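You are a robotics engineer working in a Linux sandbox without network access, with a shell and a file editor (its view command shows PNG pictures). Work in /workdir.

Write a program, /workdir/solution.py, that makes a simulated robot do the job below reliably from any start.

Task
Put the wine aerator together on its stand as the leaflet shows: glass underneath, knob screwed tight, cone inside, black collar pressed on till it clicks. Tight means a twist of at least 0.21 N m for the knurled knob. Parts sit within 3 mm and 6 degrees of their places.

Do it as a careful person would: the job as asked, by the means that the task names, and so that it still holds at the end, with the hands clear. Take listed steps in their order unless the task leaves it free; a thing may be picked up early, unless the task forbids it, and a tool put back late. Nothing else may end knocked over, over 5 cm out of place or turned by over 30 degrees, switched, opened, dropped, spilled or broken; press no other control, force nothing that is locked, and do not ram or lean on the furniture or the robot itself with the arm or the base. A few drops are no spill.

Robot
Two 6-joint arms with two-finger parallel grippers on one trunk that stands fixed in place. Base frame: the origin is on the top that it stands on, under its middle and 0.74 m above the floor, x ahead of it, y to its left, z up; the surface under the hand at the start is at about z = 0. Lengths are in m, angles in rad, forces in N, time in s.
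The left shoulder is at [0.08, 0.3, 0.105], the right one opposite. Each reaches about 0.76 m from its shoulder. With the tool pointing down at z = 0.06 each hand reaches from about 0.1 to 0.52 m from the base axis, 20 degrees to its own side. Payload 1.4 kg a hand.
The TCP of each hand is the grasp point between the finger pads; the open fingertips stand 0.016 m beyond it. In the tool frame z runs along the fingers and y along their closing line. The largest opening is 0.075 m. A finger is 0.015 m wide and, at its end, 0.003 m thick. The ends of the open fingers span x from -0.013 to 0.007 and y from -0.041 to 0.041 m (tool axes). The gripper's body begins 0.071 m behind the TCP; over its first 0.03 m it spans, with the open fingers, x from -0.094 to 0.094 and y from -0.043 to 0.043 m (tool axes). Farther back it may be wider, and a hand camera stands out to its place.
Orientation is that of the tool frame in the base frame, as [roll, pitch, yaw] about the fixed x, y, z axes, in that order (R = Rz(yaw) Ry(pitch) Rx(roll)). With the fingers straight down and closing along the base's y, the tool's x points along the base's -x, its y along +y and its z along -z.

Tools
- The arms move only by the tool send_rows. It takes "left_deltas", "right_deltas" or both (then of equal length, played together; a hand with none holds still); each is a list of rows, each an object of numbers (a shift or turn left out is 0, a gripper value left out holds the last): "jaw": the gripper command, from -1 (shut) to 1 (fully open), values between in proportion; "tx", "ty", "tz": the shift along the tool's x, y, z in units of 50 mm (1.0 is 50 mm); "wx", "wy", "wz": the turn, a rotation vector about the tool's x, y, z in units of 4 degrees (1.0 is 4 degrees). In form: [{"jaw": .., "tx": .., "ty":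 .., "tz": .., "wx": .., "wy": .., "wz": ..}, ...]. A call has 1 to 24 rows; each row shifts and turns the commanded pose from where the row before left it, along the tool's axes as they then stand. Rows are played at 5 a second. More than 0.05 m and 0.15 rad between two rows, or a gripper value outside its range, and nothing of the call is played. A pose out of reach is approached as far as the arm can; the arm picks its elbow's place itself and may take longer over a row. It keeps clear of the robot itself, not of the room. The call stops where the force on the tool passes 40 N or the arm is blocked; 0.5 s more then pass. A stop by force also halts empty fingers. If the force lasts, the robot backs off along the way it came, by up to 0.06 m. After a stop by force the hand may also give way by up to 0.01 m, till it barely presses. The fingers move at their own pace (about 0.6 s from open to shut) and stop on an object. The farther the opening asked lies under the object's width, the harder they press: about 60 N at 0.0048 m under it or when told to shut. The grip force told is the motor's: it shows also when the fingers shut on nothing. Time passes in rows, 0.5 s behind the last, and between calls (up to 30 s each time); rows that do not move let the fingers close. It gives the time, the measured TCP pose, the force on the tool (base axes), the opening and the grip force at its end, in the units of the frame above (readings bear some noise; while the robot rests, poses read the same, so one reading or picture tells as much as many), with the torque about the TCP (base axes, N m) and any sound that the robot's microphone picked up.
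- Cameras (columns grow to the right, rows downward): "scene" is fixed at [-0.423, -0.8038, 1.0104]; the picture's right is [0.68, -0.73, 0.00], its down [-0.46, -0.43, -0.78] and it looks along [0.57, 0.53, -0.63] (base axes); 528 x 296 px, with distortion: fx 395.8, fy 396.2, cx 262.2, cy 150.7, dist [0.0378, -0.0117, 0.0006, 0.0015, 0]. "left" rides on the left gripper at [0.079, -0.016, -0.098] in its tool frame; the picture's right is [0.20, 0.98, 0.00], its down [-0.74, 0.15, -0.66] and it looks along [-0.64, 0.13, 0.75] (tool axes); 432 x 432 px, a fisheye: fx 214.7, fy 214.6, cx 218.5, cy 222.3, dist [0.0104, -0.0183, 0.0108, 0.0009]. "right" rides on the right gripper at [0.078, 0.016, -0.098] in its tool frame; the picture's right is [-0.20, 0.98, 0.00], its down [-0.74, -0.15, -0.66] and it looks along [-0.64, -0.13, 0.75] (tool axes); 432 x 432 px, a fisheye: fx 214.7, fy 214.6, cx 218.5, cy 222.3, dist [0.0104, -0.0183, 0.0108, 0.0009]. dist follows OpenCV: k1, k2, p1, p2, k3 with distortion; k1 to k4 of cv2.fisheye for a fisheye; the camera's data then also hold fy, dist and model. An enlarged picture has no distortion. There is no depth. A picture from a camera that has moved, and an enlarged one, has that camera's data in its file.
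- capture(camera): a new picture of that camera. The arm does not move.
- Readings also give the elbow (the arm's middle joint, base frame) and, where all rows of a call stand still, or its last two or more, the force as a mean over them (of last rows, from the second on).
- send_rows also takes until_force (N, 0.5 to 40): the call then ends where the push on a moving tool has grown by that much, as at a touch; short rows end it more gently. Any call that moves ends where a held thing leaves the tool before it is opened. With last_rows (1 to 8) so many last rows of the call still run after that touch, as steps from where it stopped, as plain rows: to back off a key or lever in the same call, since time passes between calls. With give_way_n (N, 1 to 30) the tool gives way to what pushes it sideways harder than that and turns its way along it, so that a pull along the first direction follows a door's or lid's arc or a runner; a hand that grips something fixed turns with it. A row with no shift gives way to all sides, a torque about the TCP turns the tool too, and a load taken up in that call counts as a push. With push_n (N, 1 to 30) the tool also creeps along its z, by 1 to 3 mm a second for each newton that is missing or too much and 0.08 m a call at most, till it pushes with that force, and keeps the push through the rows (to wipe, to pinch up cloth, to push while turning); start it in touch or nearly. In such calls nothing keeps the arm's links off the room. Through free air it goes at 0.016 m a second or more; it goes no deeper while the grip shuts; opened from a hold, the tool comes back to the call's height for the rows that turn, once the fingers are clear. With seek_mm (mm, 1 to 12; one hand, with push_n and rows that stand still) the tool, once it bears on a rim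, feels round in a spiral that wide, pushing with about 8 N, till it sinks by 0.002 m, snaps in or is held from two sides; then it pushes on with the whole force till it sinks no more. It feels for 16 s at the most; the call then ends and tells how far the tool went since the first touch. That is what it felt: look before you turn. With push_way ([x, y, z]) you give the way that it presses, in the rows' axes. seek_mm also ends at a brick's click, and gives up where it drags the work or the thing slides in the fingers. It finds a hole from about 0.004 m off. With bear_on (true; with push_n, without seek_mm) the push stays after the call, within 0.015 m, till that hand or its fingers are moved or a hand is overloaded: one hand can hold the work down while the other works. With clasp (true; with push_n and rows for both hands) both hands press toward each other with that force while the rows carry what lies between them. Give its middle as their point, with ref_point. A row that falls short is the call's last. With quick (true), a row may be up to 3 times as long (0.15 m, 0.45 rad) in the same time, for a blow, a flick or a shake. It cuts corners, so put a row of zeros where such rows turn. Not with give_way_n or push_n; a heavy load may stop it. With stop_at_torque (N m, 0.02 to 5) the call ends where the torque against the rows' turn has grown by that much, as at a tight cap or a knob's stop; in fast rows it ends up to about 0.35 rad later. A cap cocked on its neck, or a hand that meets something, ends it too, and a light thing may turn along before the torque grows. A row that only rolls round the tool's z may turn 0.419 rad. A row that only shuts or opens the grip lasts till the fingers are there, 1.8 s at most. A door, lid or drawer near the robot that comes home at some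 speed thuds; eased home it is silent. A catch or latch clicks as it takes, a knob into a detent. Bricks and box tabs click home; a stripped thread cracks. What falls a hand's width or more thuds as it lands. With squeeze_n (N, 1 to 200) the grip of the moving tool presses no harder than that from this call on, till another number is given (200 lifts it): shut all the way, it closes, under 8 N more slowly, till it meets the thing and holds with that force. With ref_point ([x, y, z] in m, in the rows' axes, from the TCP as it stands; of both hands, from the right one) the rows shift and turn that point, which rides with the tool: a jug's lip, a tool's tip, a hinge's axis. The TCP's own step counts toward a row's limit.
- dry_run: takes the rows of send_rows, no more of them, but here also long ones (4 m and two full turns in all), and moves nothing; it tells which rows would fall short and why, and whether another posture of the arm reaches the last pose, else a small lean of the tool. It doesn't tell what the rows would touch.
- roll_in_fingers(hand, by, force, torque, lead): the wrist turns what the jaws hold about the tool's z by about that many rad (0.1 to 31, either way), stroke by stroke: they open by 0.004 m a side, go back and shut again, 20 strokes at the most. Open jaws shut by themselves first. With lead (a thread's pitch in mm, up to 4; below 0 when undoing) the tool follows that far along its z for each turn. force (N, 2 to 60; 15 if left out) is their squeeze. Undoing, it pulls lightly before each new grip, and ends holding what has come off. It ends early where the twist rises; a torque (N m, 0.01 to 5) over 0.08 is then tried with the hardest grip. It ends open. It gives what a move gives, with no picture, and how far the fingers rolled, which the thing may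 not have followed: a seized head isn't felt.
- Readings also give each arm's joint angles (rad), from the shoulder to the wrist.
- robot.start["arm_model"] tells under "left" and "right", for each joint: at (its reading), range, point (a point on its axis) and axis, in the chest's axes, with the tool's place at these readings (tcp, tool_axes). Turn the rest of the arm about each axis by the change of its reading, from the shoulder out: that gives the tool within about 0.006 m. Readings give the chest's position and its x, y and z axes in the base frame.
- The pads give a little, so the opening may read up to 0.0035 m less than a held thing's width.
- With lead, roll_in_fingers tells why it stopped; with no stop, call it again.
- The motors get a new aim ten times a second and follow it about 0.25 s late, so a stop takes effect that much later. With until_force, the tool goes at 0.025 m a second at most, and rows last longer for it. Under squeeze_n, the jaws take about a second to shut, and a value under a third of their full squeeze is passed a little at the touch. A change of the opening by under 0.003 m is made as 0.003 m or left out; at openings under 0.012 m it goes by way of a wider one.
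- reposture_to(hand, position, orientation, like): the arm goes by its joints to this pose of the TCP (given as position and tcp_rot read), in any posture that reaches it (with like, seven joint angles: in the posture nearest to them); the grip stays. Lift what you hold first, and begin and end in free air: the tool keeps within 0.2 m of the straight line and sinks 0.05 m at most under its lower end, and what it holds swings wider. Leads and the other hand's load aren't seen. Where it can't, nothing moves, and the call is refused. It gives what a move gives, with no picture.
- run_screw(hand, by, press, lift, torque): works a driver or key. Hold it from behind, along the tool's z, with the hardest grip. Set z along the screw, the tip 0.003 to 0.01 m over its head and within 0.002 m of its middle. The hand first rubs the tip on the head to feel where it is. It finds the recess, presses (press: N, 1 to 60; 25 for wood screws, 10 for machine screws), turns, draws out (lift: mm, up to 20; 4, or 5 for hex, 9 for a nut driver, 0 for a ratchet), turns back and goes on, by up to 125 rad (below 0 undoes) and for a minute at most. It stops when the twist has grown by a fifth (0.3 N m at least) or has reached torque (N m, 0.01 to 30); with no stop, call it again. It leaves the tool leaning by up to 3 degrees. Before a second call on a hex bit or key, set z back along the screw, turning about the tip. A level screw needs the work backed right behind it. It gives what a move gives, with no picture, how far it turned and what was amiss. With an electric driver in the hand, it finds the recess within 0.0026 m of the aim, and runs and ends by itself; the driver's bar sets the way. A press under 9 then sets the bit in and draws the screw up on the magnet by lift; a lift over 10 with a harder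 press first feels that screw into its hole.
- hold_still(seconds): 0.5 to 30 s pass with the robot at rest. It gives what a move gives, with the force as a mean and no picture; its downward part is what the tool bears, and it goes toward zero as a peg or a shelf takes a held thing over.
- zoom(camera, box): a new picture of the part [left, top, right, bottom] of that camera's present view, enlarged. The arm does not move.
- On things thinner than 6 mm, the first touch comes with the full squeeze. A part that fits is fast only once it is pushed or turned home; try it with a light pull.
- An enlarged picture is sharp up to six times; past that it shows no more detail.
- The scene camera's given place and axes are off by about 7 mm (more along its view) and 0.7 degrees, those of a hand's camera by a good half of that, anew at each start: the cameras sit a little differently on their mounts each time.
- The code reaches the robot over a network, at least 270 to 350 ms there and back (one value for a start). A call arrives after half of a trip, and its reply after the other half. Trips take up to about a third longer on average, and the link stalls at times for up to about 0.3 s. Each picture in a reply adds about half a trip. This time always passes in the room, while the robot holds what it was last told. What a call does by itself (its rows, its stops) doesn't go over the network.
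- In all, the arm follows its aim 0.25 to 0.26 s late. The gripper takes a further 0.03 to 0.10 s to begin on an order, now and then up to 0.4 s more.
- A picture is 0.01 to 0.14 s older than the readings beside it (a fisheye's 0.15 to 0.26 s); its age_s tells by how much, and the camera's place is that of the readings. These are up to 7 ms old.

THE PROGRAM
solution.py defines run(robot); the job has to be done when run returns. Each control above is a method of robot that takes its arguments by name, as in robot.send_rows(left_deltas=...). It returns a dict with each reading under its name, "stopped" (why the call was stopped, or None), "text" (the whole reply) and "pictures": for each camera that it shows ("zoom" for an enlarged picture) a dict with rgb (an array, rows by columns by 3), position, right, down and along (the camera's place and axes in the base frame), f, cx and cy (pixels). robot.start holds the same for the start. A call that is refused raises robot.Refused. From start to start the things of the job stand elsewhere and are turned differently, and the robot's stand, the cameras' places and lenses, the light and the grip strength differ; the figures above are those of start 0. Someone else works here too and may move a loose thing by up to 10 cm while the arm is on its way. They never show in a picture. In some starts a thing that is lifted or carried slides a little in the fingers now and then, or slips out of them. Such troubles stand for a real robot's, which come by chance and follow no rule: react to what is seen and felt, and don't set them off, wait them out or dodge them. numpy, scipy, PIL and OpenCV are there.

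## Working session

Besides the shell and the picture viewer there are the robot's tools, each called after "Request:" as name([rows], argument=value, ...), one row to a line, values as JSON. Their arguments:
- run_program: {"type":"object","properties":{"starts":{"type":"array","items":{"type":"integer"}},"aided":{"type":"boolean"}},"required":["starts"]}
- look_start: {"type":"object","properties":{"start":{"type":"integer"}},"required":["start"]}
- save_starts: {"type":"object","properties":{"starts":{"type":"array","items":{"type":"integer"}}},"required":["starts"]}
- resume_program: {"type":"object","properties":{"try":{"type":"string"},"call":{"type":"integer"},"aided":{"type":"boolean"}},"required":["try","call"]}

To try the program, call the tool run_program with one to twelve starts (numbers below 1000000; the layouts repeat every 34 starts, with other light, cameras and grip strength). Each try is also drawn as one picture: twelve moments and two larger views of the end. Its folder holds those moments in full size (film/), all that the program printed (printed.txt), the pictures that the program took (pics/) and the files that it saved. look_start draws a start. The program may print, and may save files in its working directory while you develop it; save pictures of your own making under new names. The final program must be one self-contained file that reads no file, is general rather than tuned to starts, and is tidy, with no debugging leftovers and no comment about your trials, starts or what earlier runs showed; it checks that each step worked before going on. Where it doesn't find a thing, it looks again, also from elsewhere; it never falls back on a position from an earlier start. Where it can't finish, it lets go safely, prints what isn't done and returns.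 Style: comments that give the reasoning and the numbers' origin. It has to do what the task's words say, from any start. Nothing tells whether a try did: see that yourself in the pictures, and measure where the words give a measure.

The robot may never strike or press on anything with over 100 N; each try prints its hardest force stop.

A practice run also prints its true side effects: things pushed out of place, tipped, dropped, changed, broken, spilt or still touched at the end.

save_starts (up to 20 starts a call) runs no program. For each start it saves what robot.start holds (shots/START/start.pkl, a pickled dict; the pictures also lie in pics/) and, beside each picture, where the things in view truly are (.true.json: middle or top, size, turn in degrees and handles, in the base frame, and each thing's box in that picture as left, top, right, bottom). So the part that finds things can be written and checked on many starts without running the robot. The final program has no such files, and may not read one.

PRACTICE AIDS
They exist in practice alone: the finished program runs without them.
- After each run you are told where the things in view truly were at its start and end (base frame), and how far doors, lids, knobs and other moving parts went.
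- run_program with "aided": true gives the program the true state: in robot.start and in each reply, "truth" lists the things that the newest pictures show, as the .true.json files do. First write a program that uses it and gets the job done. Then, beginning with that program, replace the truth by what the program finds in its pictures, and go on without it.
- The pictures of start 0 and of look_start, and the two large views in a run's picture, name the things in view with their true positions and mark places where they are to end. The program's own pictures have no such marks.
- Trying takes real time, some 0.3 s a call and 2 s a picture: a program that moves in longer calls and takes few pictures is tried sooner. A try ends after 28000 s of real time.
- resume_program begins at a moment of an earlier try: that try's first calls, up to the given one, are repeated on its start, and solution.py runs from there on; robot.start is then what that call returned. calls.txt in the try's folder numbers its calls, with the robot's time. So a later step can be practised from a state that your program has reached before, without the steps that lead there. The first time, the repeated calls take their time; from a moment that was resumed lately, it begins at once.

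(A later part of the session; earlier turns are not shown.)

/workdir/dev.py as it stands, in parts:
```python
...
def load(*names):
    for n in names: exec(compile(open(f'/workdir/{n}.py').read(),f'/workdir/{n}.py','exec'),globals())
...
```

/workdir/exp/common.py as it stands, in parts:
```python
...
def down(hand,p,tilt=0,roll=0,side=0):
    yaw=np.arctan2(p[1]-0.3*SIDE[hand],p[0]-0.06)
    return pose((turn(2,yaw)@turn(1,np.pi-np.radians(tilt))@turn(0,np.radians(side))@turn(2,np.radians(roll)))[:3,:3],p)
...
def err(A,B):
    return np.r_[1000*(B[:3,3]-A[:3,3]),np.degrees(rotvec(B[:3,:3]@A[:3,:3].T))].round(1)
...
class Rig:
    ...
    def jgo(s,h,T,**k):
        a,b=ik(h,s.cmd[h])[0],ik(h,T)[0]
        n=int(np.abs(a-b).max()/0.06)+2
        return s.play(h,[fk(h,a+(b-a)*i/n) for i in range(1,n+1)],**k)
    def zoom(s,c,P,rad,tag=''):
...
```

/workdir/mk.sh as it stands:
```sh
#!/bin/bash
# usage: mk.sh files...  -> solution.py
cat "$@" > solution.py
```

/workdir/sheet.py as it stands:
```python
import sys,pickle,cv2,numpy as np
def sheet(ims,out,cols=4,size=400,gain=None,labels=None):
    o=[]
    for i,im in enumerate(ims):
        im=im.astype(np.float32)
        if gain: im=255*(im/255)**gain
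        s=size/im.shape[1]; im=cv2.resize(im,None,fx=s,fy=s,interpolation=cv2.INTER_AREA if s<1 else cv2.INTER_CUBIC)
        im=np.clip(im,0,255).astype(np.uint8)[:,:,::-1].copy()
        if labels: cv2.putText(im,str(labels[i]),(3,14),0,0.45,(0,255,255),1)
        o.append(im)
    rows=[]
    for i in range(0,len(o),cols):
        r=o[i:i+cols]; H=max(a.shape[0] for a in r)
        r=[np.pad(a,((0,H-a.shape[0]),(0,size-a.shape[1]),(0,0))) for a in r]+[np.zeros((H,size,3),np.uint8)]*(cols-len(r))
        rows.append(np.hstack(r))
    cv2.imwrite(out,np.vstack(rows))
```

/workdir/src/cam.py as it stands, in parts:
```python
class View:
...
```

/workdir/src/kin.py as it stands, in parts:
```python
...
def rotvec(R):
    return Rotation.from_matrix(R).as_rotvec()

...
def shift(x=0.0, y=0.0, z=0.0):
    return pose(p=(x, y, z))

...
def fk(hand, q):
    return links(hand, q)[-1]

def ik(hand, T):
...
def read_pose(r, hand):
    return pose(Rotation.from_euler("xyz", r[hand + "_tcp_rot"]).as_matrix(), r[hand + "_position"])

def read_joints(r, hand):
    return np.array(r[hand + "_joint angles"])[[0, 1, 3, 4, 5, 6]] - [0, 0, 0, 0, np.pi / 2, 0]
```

View /workdir/tmp/a.png

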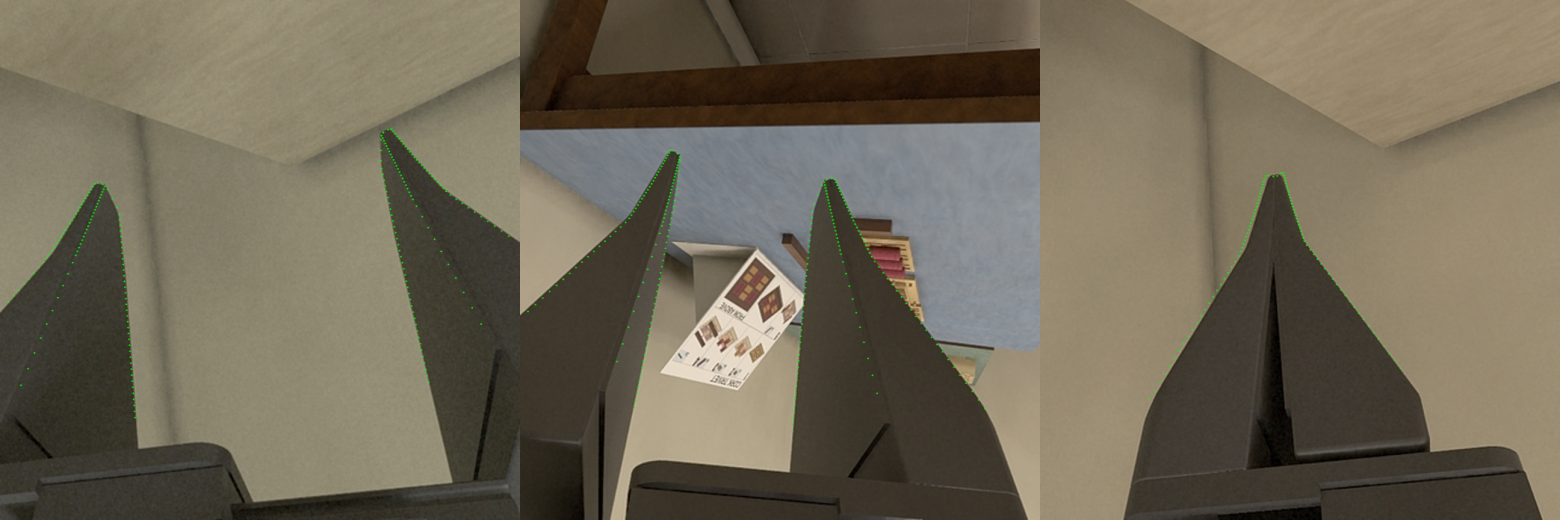

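```bash
cd /workdir
cat > exp/e6.py <<'E'
def run(robot):
    import pickle
    g=Rig(robot); h='right'; LOG=[]
    band=np.array([.006,.013,.016,.014,.007,.007]); rng=np.random.default_rng(1)
    def q(): return (read_joints(g.r,h)+ik(h,read_pose(g.r,h))[0])/2
    def play(Q,tag,goal):
        g.play(h,[fk(h,x) for x in Q]); LOG.append(dict(tag=tag,cmd=Q[-1],goal=goal,r={k:v for k,v in g.r.items() if k!='pictures'}))
    for p,t in (((.33,-.2,.2),30),((.5,-.2,.15),30)):
        T=down(h,p,t,20); g.jgo(h,T)
        for j in range(6):
            q0=ik(h,T)[0]
            for s in (1,-1):
                for k in (1,2,3):
                    c=q0+s*k*0.014*np.eye(6)[j]; play([c],'ramp%d'%j,c)
        for i in range(8):
            goal=ik(h,shift(*rng.normal(0,.003,3))@T)[0]; c=ik(h,g.cmd[h])[0]
            for it in range(3):
                e=goal-q(); c=np.where(abs(e)>0.001,goal+np.sign(e)*band,c) if it==0 else np.where(abs(e)>0.0012,np.where(np.sign(c-q())==np.sign(e),c+e,goal+np.sign(e)*band*0.8),c)
                play([c,c],'ff%d'%it,goal)
        for rep,n in ((1,12),(2,8)):
          for i in range(6):
            goal=ik(h,shift(*rng.normal(0,.003,3))@T)[0]
            play([goal+band*a*(-1)**k for k,a in enumerate(np.linspace(2.0 if rep==1 else 1.6,0.5,n)) for _ in range(rep)]+[goal],'dither%d'%rep,goal)
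            play([goal],'rest%d'%rep,goal)
            r=g.zoom(h,np.array(p)+[0,0,-.1],0.03) if i<2 and rep==1 else None
            if r: LOG[-1]['cam']=View(r['pictures']['zoom']).T
    pickle.dump(LOG,open('log.pkl','wb'))
E
./mk.sh src/kin.py src/cam.py exp/common.py exp/e6.py
```

```text
(no output)
```

Request:
run_program(starts=[4,8,32])

```text
start 4: the program crashed; ended at 71 s after 62 calls; force stops 0; side effects: none; picture: runs/012_start4/film.png
truly, at the start (base frame, m): slate base middle [0.199, -0.025, 0.03], turned -18.0 degrees; drip dish middle [0.427, 0.238, 0.009], turned 130.0 degrees; small tasting glass middle [0.364, 0.045, 0.037], turned 154.0 degrees; square column middle [0.154, 0.219, 0.01], turned 107.0 degrees; wooden arm middle [0.259, 0.234, 0.008], turned -99.0 degrees; aerator body middle [0.438, -0.174, 0.043], turned -66.0 degrees; spreader cone middle [0.293, -0.184, 0.023], turned -3.0 degrees; sediment sieve middle [0.572, -0.2, 0.012], turned 13.0 degrees; knurled knob middle [0.379, 0.116, 0.011], turned 64.0 degrees; pouring collar middle [0.359, -0.077, 0.022], turned -157.0 degrees; wine aerator leaflet middle [0.636, 0.292, 0.133], turned -98.0 degrees
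truly, at the end (base frame, m): slate base middle [0.199, -0.025, 0.03], turned -18.0 degrees; drip dish middle [0.427, 0.238, 0.009], turned 130.0 degrees; small tasting glass middle [0.364, 0.045, 0.037], turned 154.0 degrees; square column middle [0.154, 0.219, 0.01], turned 107.0 degrees; wooden arm middle [0.259, 0.234, 0.008], turned -99.0 degrees; aerator body middle [0.438, -0.174, 0.043], turned -66.0 degrees; spreader cone middle [0.293, -0.184, 0.023], turned -3.0 degrees; sediment sieve middle [0.572, -0.2, 0.012], turned 13.0 degrees; knurled knob middle [0.379, 0.116, 0.011], turned 64.0 degrees; pouring collar middle [0.359, -0.077, 0.022], turned -157.0 degrees; wine aerator leaflet middle [0.636, 0.292, 0.133], turned -98.0 degrees
Traceback (most recent call last):
  File "solution.py", line 191, in run
    play([goal+band*a*(-1)**k for k,a in enumerate(np.linspace(2.0 if rep==1 else 1.6,0.5,n)) for _ in range(rep)]+[goal],'dither%d'%rep,goal)
    ~~~~^^^^^^^^^^^^^^^^^^^^^^^^^^^^^^^^^^^^^^^^^^^^^^^^^^^^^^^^^^^^^^^^^^^^^^^^^^^^^^^^^^^^^^^^^^^^^^^^^^^^^^^^^^^^^^^^^^^^^^^^^^^^^^^^^^^^^^
  File "solution.py", line 175, in play
    g.play(h,[fk(h,x) for x in Q]); LOG.append(dict(tag=tag,cmd=Q[-1],goal=goal,r={k:v for k,v in g.r.items() if k!='pictures'}))
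    ~~~~~~^^^^^^^^^^^^^^^^^^^^^^^^
  File "solution.py", line 143, in play
    s.r=s.robot.send_rows(**{h+'_deltas':rows[i:i+24]},**k)
        ~~~~~~~~~~~~~~~~~^^^^^^^^^^^^^^^^^^^^^^^^^^^^^^^^^^
Refused: row 2 steps farther than a row can; nothing moved

start 8: the program crashed; ended at 76 s after 62 calls; force stops 0; side effects: none; picture: runs/012_start8/film.png
truly, at the start (base frame, m): slate base middle [0.275, 0.017, 0.03], turned -70.0 degrees; drip dish middle [0.432, 0.452, 0.009], turned 110.0 degrees; small tasting glass middle [0.443, 0.008, 0.037], turned -134.0 degrees; square column middle [0.257, 0.333, 0.01], turned 98.0 degrees; wooden arm middle [0.435, 0.271, 0.008], turned 109.0 degrees; aerator body middle [0.515, -0.095, 0.043], turned 114.0 degrees; spreader cone middle [0.173, -0.236, 0.023], turned 130.0 degrees; sediment sieve middle [0.427, -0.236, 0.012], turned 26.0 degrees; knurled knob middle [0.467, 0.163, 0.011], turned 73.0 degrees; pouring collar middle [0.418, -0.13, 0.022], turned 119.0 degrees; wine aerator leaflet middle [0.621, 0.397, 0.133], turned -93.0 degrees
truly, at the end (base frame, m): slate base middle [0.275, 0.017, 0.03], turned -70.0 degrees; drip dish middle [0.432, 0.452, 0.009], turned 110.0 degrees; small tasting glass middle [0.443, 0.008, 0.037], turned -134.0 degrees; square column middle [0.257, 0.333, 0.01], turned 98.0 degrees; wooden arm middle [0.435, 0.271, 0.008], turned 109.0 degrees; aerator body middle [0.515, -0.095, 0.043], turned 114.0 degrees; spreader cone middle [0.173, -0.236, 0.023], turned 130.0 degrees; sediment sieve middle [0.427, -0.236, 0.012], turned 26.0 degrees; knurled knob middle [0.467, 0.163, 0.011], turned 73.0 degrees; pouring collar middle [0.418,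 -0.13, 0.022], turned 119.0 degrees; wine aerator leaflet middle [0.621, 0.397, 0.133], turned -93.0 degrees
Traceback (most recent call last):
  File "solution.py", line 191, in run
    play([goal+band*a*(-1)**k for k,a in enumerate(np.linspace(2.0 if rep==1 else 1.6,0.5,n)) for _ in range(rep)]+[goal],'dither%d'%rep,goal)
    ~~~~^^^^^^^^^^^^^^^^^^^^^^^^^^^^^^^^^^^^^^^^^^^^^^^^^^^^^^^^^^^^^^^^^^^^^^^^^^^^^^^^^^^^^^^^^^^^^^^^^^^^^^^^^^^^^^^^^^^^^^^^^^^^^^^^^^^^^^
  File "solution.py", line 175, in play
    g.play(h,[fk(h,x) for x in Q]); LOG.append(dict(tag=tag,cmd=Q[-1],goal=goal,r={k:v for k,v in g.r.items() if k!='pictures'}))
    ~~~~~~^^^^^^^^^^^^^^^^^^^^^^^^
  File "solution.py", line 143, in play
    s.r=s.robot.send_rows(**{h+'_deltas':rows[i:i+24]},**k)
        ~~~~~~~~~~~~~~~~~^^^^^^^^^^^^^^^^^^^^^^^^^^^^^^^^^^
Refused: row 2 steps farther than a row can; nothing moved

start 32: the program crashed; ended at 72 s after 62 calls; force stops 0; side effects: none; picture: runs/012_start32/film.png
truly, at the start (base frame, m): slate base middle [0.292, 0.071, 0.03], turned 10.0 degrees; drip dish middle [0.114, 0.123, 0.009], turned -108.0 degrees; small tasting glass middle [0.41, -0.284, 0.037], turned -2.0 degrees; square column middle [0.294, 0.277, 0.01], turned 96.0 degrees; wooden arm middle [0.304, 0.518, 0.008], turned 26.0 degrees; aerator body middle [0.323, -0.131, 0.043], turned 89.0 degrees; spreader cone middle [0.173, -0.036, 0.023], turned -91.0 degrees; sediment sieve middle [0.412, -0.142, 0.012], turned -162.0 degrees; knurled knob middle [0.457, 0.149, 0.011], turned -134.0 degrees; pouring collar middle [0.22, -0.286, 0.022], turned -92.0 degrees; wine aerator leaflet middle [0.632, 0.374, 0.133], turned -86.0 degrees
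truly, at the end (base frame, m): slate base middle [0.292, 0.071, 0.03], turned 10.0 degrees; drip dish middle [0.114, 0.123, 0.009], turned -108.0 degrees; small tasting glass middle [0.41, -0.284, 0.037], turned -2.0 degrees; square column middle [0.294, 0.277, 0.01], turned 96.0 degrees; wooden arm middle [0.304, 0.518, 0.008], turned 26.0 degrees; aerator body middle [0.323, -0.131, 0.043], turned 89.0 degrees; spreader cone middle [0.173, -0.036, 0.023], turned -91.0 degrees; sediment sieve middle [0.412, -0.142, 0.012], turned -162.0 degrees; knurled knob middle [0.457, 0.149, 0.011], turned -134.0 degrees; pouring collar middle [0.22, -0.286, 0.022], turned -92.0 degrees; wine aerator leaflet middle [0.632, 0.374, 0.133], turned -86.0 degrees
Traceback (most recent call last):
  File "solution.py", line 191, in run
    play([goal+band*a*(-1)**k for k,a in enumerate(np.linspace(2.0 if rep==1 else 1.6,0.5,n)) for _ in range(rep)]+[goal],'dither%d'%rep,goal)
    ~~~~^^^^^^^^^^^^^^^^^^^^^^^^^^^^^^^^^^^^^^^^^^^^^^^^^^^^^^^^^^^^^^^^^^^^^^^^^^^^^^^^^^^^^^^^^^^^^^^^^^^^^^^^^^^^^^^^^^^^^^^^^^^^^^^^^^^^^^
  File "solution.py", line 175, in play
    g.play(h,[fk(h,x) for x in Q]); LOG.append(dict(tag=tag,cmd=Q[-1],goal=goal,r={k:v for k,v in g.r.items() if k!='pictures'}))
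    ~~~~~~^^^^^^^^^^^^^^^^^^^^^^^^
  File "solution.py", line 143, in play
    s.r=s.robot.send_rows(**{h+'_deltas':rows[i:i+24]},**k)
        ~~~~~~~~~~~~~~~~~^^^^^^^^^^^^^^^^^^^^^^^^^^^^^^^^^^
Refused: row 2 steps farther than a row can; nothing moved
```

```bash
cd /workdir; cat > t6.py <<'E'
from dev import *
import glob
h='right'
def jac(q):
    T=fk(h,q); return np.stack([np.r_[(fk(h,q+1e-6*e)-T)[:3,3],rotvec(fk(h,q+1e-6*e)[:3,:3]@T[:3,:3].T)]/1e-6 for e in np.eye(6)],1)
for run in sorted(glob.glob('runs/012*')):
    L=pickle.load(open(run+'/log.pkl','rb')); print(run)
    for l in L:
        l['q']=(read_joints(l['r'],h)+ik(h,read_pose(l['r'],h))[0])/2; l['tau']=jac(l['q']).T@np.r_[l['r'][h+'_wrist_force'],l['r'][h+'_wrist_torque']]
    print(' noise joints-ik',np.std([read_joints(l['r'],h)-ik(h,read_pose(l['r'],h))[0] for l in L],0))
    for j in range(6): print(' ramp',j,np.round([1000*(l['cmd']-l['q'])[j] for l in L if l['tag']=='ramp%d'%j]))
    X=np.array([l['cmd']-l['q'] for l in L]); Y=np.array([l['tau'] for l in L])
    print(' K',[np.polyfit(X[:,j],Y[:,j],1).round(2) for j in range(6)],[np.std(Y[:,j]-np.polyval(np.polyfit(X[:,j],Y[:,j],1),X[:,j])).round(2) for j in range(6)])
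    for t in ('ff0','ff1','ff2','dither1','rest1','dither2','rest2'):
        E=np.array([err(fk(h,l['goal']),fk(h,l['q'])) for l in L if l['tag']==t]); print(' ',t,E.mean(0).round(2),E.std(0).round(2))
E
python3 t6.py
```

```text
Traceback (most recent call last):
  File "/workdir/t6.py", line 7, in <module>
    L=pickle.load(open(run+'/log.pkl','rb')); print(run)
                  ~~~~^^^^^^^^^^^^^^^^^^^^^
FileNotFoundError: [Errno 2] No such file or directory: 'runs/012_start32/log.pkl'
```

```bash
cd /workdir && ls && cat mk.sh && wc -l src/*.py exp/*.py *.py
```

```text
dev.py
dims.py
exp
fing.py
lay.py
mk.sh
pics
runs
sheet.py
shots
solution.py
src
start0
survey.py
t.py
t2.py
t3.py
t4.py
t5.py
t6.py
tmp
#!/bin/bash
# usage: mk.sh files...  -> solution.py
cat "$@" > solution.py
   29 src/cam.py
  144 src/fit.py
   86 src/kin.py
   21 src/parts.py
  106 src/shape.py
   53 exp/common.py
   21 exp/e1.py
   24 exp/e2.py
   16 exp/e3.py
   18 exp/e4.py
   18 exp/e5.py
   27 exp/e6.py
   30 dev.py
   56 dims.py
   56 fing.py
   19 lay.py
   16 sheet.py
  195 solution.py
   12 survey.py
   15 t.py
   11 t2.py
    8 t3.py
   10 t4.py
   31 t5.py
   15 t6.py
 1037 total
```

```bash
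cd /workdir && cat src/kin.py src/cam.py src/shape.py src/parts.py
```

```text
import numpy as np
import cv2
from scipy.spatial.transform import Rotation

UP = np.array([0.0, 0.0, 1.0])

def unit(v):
    v = np.asarray(v, float)
    return v / np.maximum(np.linalg.norm(v, axis=-1, keepdims=True), 1e-12)

def rot(v):
    return Rotation.from_rotvec(v).as_matrix()

def rotvec(R):
    return Rotation.from_matrix(R).as_rotvec()

def pose(R=np.eye(3), p=(0, 0, 0)):
    R, p = np.asarray(R, float), np.asarray(p, float)
    T = np.zeros(np.broadcast_shapes(R.shape[:-2], p.shape[:-1]) + (4, 4))
    T[..., :3, :3], T[..., :3, 3], T[..., 3, 3] = R, p, 1
    return T

def inv(T):
    Rt = np.swapaxes(T[..., :3, :3], -1, -2)
    return pose(Rt, -(Rt @ T[..., :3, 3:])[..., 0])

def apply(T, P):
    return np.asarray(P) @ np.swapaxes(T[..., :3, :3], -1, -2) + (T[:3, 3] if T.ndim == 2 else T[..., None, :3, 3])

def turn(axis, a):
    a = np.asarray(a, float)
    i, j = (axis + 1) % 3, (axis + 2) % 3
    T = np.zeros(a.shape + (4, 4))
    T[..., axis, axis] = T[..., 3, 3] = 1
    T[..., i, i] = T[..., j, j] = np.cos(a)
    T[..., j, i] = np.sin(a)
    T[..., i, j] = -np.sin(a)
    return T

def shift(x=0.0, y=0.0, z=0.0):
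    return pose(p=(x, y, z))

SIDE = {"left": 1, "right": -1}
UPPER, FORE, FORE_UP, WRIST = 0.264, 0.245, 0.06, 0.0739
TCP_OFF = np.array([0.044, 0.0, 0.1662])
Q_LOW = np.array([-2.583, -1.536, 0.035, -1.536, -1.536, -2.059])
Q_HIGH = np.array([3.019, 2.059, 3.054, 1.536, 1.536, 2.059])

def links(hand, q):
    q = np.asarray(q, float)
    s = SIDE[hand]
    a = shift(0.06, 0.3 * s, 0.105) @ turn(2, -s * q[..., 0]) @ shift(0.02) @ turn(1, q[..., 1])
    b = a @ shift(z=UPPER) @ turn(1, q[..., 2])
    c = b @ shift(-FORE_UP, 0, FORE) @ turn(1, q[..., 3])
    d = c @ shift(z=WRIST) @ turn(0, -s * q[..., 4])
    e = d @ turn(2, -s * q[..., 5]) @ pose(p=TCP_OFF)
    return a, b, c, d, e

def fk(hand, q):
    return links(hand, q)[-1]

def ik(hand, T):
    s = SIDE[hand]
    R = T[..., :3, :3]
    w = T[..., :3, 3] - R @ TCP_OFF - [0.06, 0.3 * s, 0.105]
    yaw = np.arctan2(w[..., 1], w[..., 0])
    R = turn(2, -yaw)[..., :3, :3] @ R
    side = -np.arcsin(np.clip(R[..., 1, 2], -1, 1))
    pitch = np.arctan2(R[..., 0, 2], R[..., 2, 2]) % (2 * np.pi)
    roll = np.arctan2(R[..., 1, 0], R[..., 1, 1])
    r = np.hypot(w[..., 0], w[..., 1]) - 0.02 - WRIST * np.sin(pitch)
    z = w[..., 2] - WRIST * np.cos(pitch)
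    fore = np.hypot(FORE, FORE_UP)
    c = (r * r + z * z - UPPER ** 2 - fore ** 2) / (2 * UPPER * fore)
    bend = np.arccos(np.clip(c, -1, 1))
    q1 = np.arctan2(r, z) - np.arctan2(fore * np.sin(bend), UPPER + fore * np.cos(bend))
    q2 = bend + np.arctan2(FORE_UP, FORE)
    q = np.stack([-s * yaw, q1, q2, pitch - q1 - q2, -s * side, -s * roll], -1)
    margin = np.minimum(q - Q_LOW, Q_HIGH - q).min(-1)
    return q, np.minimum(margin, np.where(c < 1, bend - 0.3, 0.7 - c))

def read_pose(r, hand):
    return pose(Rotation.from_euler("xyz", r[hand + "_tcp_rot"]).as_matrix(), r[hand + "_position"])

def read_joints(r, hand):
    return np.array(r[hand + "_joint angles"])[[0, 1, 3, 4, 5, 6]] - [0, 0, 0, 0, np.pi / 2, 0]

class View:
    def __init__(self, pic):
        self.rgb = pic["rgb"]
        self.T = pose(Rotation.from_matrix(np.array([pic["right"], pic["down"], pic["along"]]).T).as_matrix(), pic["position"])
        self.f = np.array([pic["f"], pic.get("fy", pic["f"])])
        self.c = np.array([pic["cx"], pic["cy"]])
        self.model = pic.get("model")
        self.dist = pic.get("dist")
        self.size = np.array(self.rgb.shape[1::-1])

    def pixels(self, P):
        x, y, z = P[..., 0], P[..., 1], P[..., 2]
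        if self.model == "fisheye":
            k, r = self.dist, np.hypot(x, y) + 1e-12
            t = np.minimum(np.arctan2(r, z), 1.5)
            s = t * (1 + t * t * (k[0] + t * t * (k[1] + t * t * (k[2] + t * t * k[3])))) / r
            x, y = x * s, y * s
        else:
            z = np.maximum(z, 1e-3)
            x, y = x / z, y / z
            if self.model == "radial":
                k, r2 = self.dist, np.minimum(x * x + y * y, 2.0)
                s = 1 + r2 * (k[0] + r2 * (k[1] + r2 * k[4]))
                x, y = x * s + 2 * k[2] * x * y + k[3] * (r2 + 2 * x * x), y * s + k[2] * (r2 + 2 * y * y) + 2 * k[3] * x * y
        return np.stack([x, y], -1) * self.f + self.c

    def project(self, P):
        return self.pixels((np.asarray(P) - self.T[:3, 3]) @ self.T[:3, :3])

class Lathe:
    CELL = 0.00025

    def __init__(self, profile, at=(0, 0, 0), box=None):
        p = np.array([(*v, 1)[:3] for v in profile], float)
        self.rz, self.weight = p[:, :2] / 1000, p[:, 2]
        self.at = np.array(at) / 1000
        self.box = None if box is None else np.array(box) / 1000
        self.table = None

    def raster(self):
        self.cell = max(self.CELL, np.ptp(self.rz, axis=0).max() / 800)
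        self.low, self.high = np.array([0, self.rz[:, 1].min() - 0.002]), self.rz.max(0) + 0.002
        grid = np.stack(np.meshgrid(*[np.arange(a, b + self.cell, self.cell) for a, b in zip(self.low, self.high)], indexing="ij"), -1)
        poly = np.where((self.rz[:, :1] == 0) & (np.arange(2) == 0), -1.0, self.rz)
        poly = np.array([q for a, b, c in zip(self.rz, poly, np.roll(self.rz, 1, 0)) for q in ((a,) if a[0] else (b, a) if c[0] == 0 else (a, b))])
        dist, inside = np.full(grid.shape[:2], np.inf), np.zeros(grid.shape[:2], bool)
        for a, b in zip(poly, np.roll(poly, -1, 0)):
            t = np.clip((grid - a) @ (b - a) / max((b - a) @ (b - a), 1e-12), 0, 1)
            dist = np.minimum(dist, np.linalg.norm(grid - a - t[..., None] * (b - a), axis=-1))
            if a[1] != b[1]:
                cut = a[0] + (grid[..., 1] - a[1]) * (b[0] - a[0]) / (b[1] - a[1])
                inside ^= ((a[1] > grid[..., 1]) != (b[1] > grid[..., 1])) & (grid[..., 0] < cut)
        self.table = np.where(inside, -dist, dist).astype(np.float32)

    def distance(self, P):
        if self.table is None:
            self.raster()
        x, y, z = P[..., 0] - self.at[0], P[..., 1] - self.at[1], P[..., 2] - self.at[2]
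        r = np.hypot(x, y) if self.box is None else np.maximum(np.maximum(abs(x) - self.box[0], abs(y) - self.box[1]), 0)
        rc, zc = np.minimum(r, self.high[0]), np.clip(z, self.low[1], self.high[1])
        d = self.table[(rc / self.cell + 0.5).astype(int), ((zc - self.low[1]) / self.cell + 0.5).astype(int)]
        out = np.hypot(r - rc, z - zc)
        return np.where(out > 0, np.hypot(d, out), d)

    def edges(self, eye, step):
        """Points, directions and weights of the creases and, seen from eye, the outlines."""
        out = []

        def line(a, b, w):
            n = max(1, int(round(np.linalg.norm(b - a) / step)))
            t = (np.arange(n)[:, None] + 0.5) / n
            out.append(np.c_[a + t * (b - a), np.tile(unit(b - a), (n, 1)), np.full(n, w)])

        def corners(r, z):
            return np.c_[np.array([[1, 1], [-1, 1], [-1, -1], [1, -1]]) * (self.box + r), np.full(4, z)]

        x, y, height = eye - self.at
        for (r, z), w, (r2, z2), w2 in zip(self.rz, self.weight, np.roll(self.rz, -1, 0), np.roll(self.weight, -1)):
            if r == 0:
                continue
            if self.box is not None:
                c = corners(r, z)
                for a, b, e in zip(c, np.roll(c, -1, 0), corners(r2, z2)):
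                    if w:
                        line(a, b, w)
                    if r2 and abs(z2 - z) > 0.0045:
                        line(a, e, max(w, w2))
                continue
            if w:
                t = np.linspace(0, 2 * np.pi, max(8, int(2 * np.pi * r / step)), endpoint=False)
                o = np.ones_like(t)
                out.append(np.c_[r * np.cos(t), r * np.sin(t), z * o, -np.sin(t), np.cos(t), 0 * o, w * o])
            if z2 > z + 0.0035:
                c = (r + (r2 - r) / (z2 - z) * (height - z)) / max(np.hypot(x, y), 1e-6)
                for t in np.arctan2(y, x) + np.array([-1, 1]) * np.arccos(np.clip(c, -1, 1)):
                    line(np.array([r * np.cos(t), r * np.sin(t), z]), np.array([r2 * np.cos(t), r2 * np.sin(t), z2]), float(abs(c) < 1))
        out = np.vstack(out)
        out[:, :3] += self.at
        return out

    def corners(self):
        r = self.rz[:, 0].max() + (np.zeros(2) if self.box is None else self.box)
        return self.at + np.array([[-r[0], -r[1], self.rz[:, 1].min()], [r[0], r[1], self.rz[:, 1].max()]])


class Shape:
    def __init__(self, *solids, clear=False):
        self.solids, self.clear = solids, clear
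        c = np.vstack([s.corners() for s in solids])
        self.low, self.high = c.min(0), c.max(0)
        self.middle, self.radius = (self.low + self.high) / 2, np.linalg.norm(self.high - self.low) / 2

    def distance(self, P):
        return np.min([s.distance(P) for s in self.solids], 0)

    def edges(self, eye, step):
        return np.vstack([s.edges(eye, step) for s in self.solids])

    def hides(self, P, eye, slack=-0.0003):
        """Which points lie behind this shape, by marching along the rays to the eye."""
        hidden = np.zeros(len(P), bool)
        way = unit(eye - P)
        mid = ((self.middle - P) * way).sum(1)
        half = np.sqrt(np.maximum((self.radius + 0.005) ** 2 - ((self.middle - P) ** 2).sum(1) + mid ** 2, 0))
        t, end = np.maximum(mid - half, 0), np.minimum(mid + half, np.linalg.norm(eye - P, axis=1))
        live = np.nonzero(t < end)[0]
        while len(live):
            steps = t[live, None] + np.arange(6) * 0.0012
            d = self.distance(P[live, None] + steps[..., None] * way[live, None])
            hidden[live] = (d < slack).any(1)
            t[live] = steps[:, -1] + np.maximum(d[:, -1] - slack, 0.0012)
            live = live[~hidden[live] & (t[live] < end[live])]
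        return hidden


PARTS = {
    "base": Shape(
        Lathe([(0, 0), (55, 0), (55, 15.8), (53.8, 17), (0, 17)], box=(35, 0)),
        Lathe([(10.3, 17), (16, 17), (16, 60.3), (13.4, 60.3), (10.3, 56.4)], at=(-50, 0, 0), box=(0, 0)),
        Lathe([(30.6, 17), (35, 17), (35, 23), (32.5, 23), (30.6, 20.8)], at=(40, 0, 0))),
    "dish": Shape(Lathe([(0, 0), (30, 0), (30, 17), (27.9, 17), (25.9, 15.4), (25.9, 4), (0, 4)])),
    "glass": Shape(Lathe([(0, 0), (23.1, 0), (25.7, 74), (24, 74, 0), (21.5, 6, 0), (0, 6)]), clear=True),
    "column": Shape(
        Lathe([(0, 0), (8, 0), (10, 1.8), (10, 133.5), (7, 133.5), (7, 148), (0, 148)], box=(0, 0)),
        Lathe([(0, 148), (4, 148), (4, 157.7), (2.7, 159), (0, 159)])),
    "arm": Shape(
        Lathe([(10, 0), (17, 0), (17, 16), (7.2, 16), (7.2, 2.8)], box=(0, 0)),
        Lathe([(0, 0), (11.8, 0), (11.8, 15), (0, 15)], at=(42, 0, 0), box=(15, 0)),
        Lathe([(15.2, 0), (25.4, 0), (25.4, 16), (17.2, 16), (15.2, 14)], at=(90, 0, 0))),
    "knob": Shape(Lathe([(0, 0), (10.8, 0), (10.8, 6.1), (16, 6.1), (16, 19.5), (13.9, 22), (0, 22)])),
    "body": Shape(Lathe([(0, 0), (14, 0), (14.8, 1), (14.8, 49.7), (23, 49.7), (23, 86), (21, 86), (19, 84), (19, 54.5), (0, 54.5)])),
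    "cone": Shape(Lathe([(0, 0), (14.7, 0), (17.7, 3.3), (5.6, 13.5), (5.6, 42.8), (3.8, 45), (0, 45)])),
    "collar": Shape(Lathe([(25.4, 0), (28.1, 0), (28.1, 44), (27.2, 44), (25, 42), (25, 20), (19, 16), (19, 13), (23.3, 13), (23.3, 2.7)])),
    "sieve": Shape(Lathe([(0, 0), (20.6, 0), (24.6, 5), (24.6, 11.9), (28.3, 11.9), (28.3, 23), (23.6, 23), (21.5, 21), (21.5, 5.6), (0, 5.6)])),
}
```

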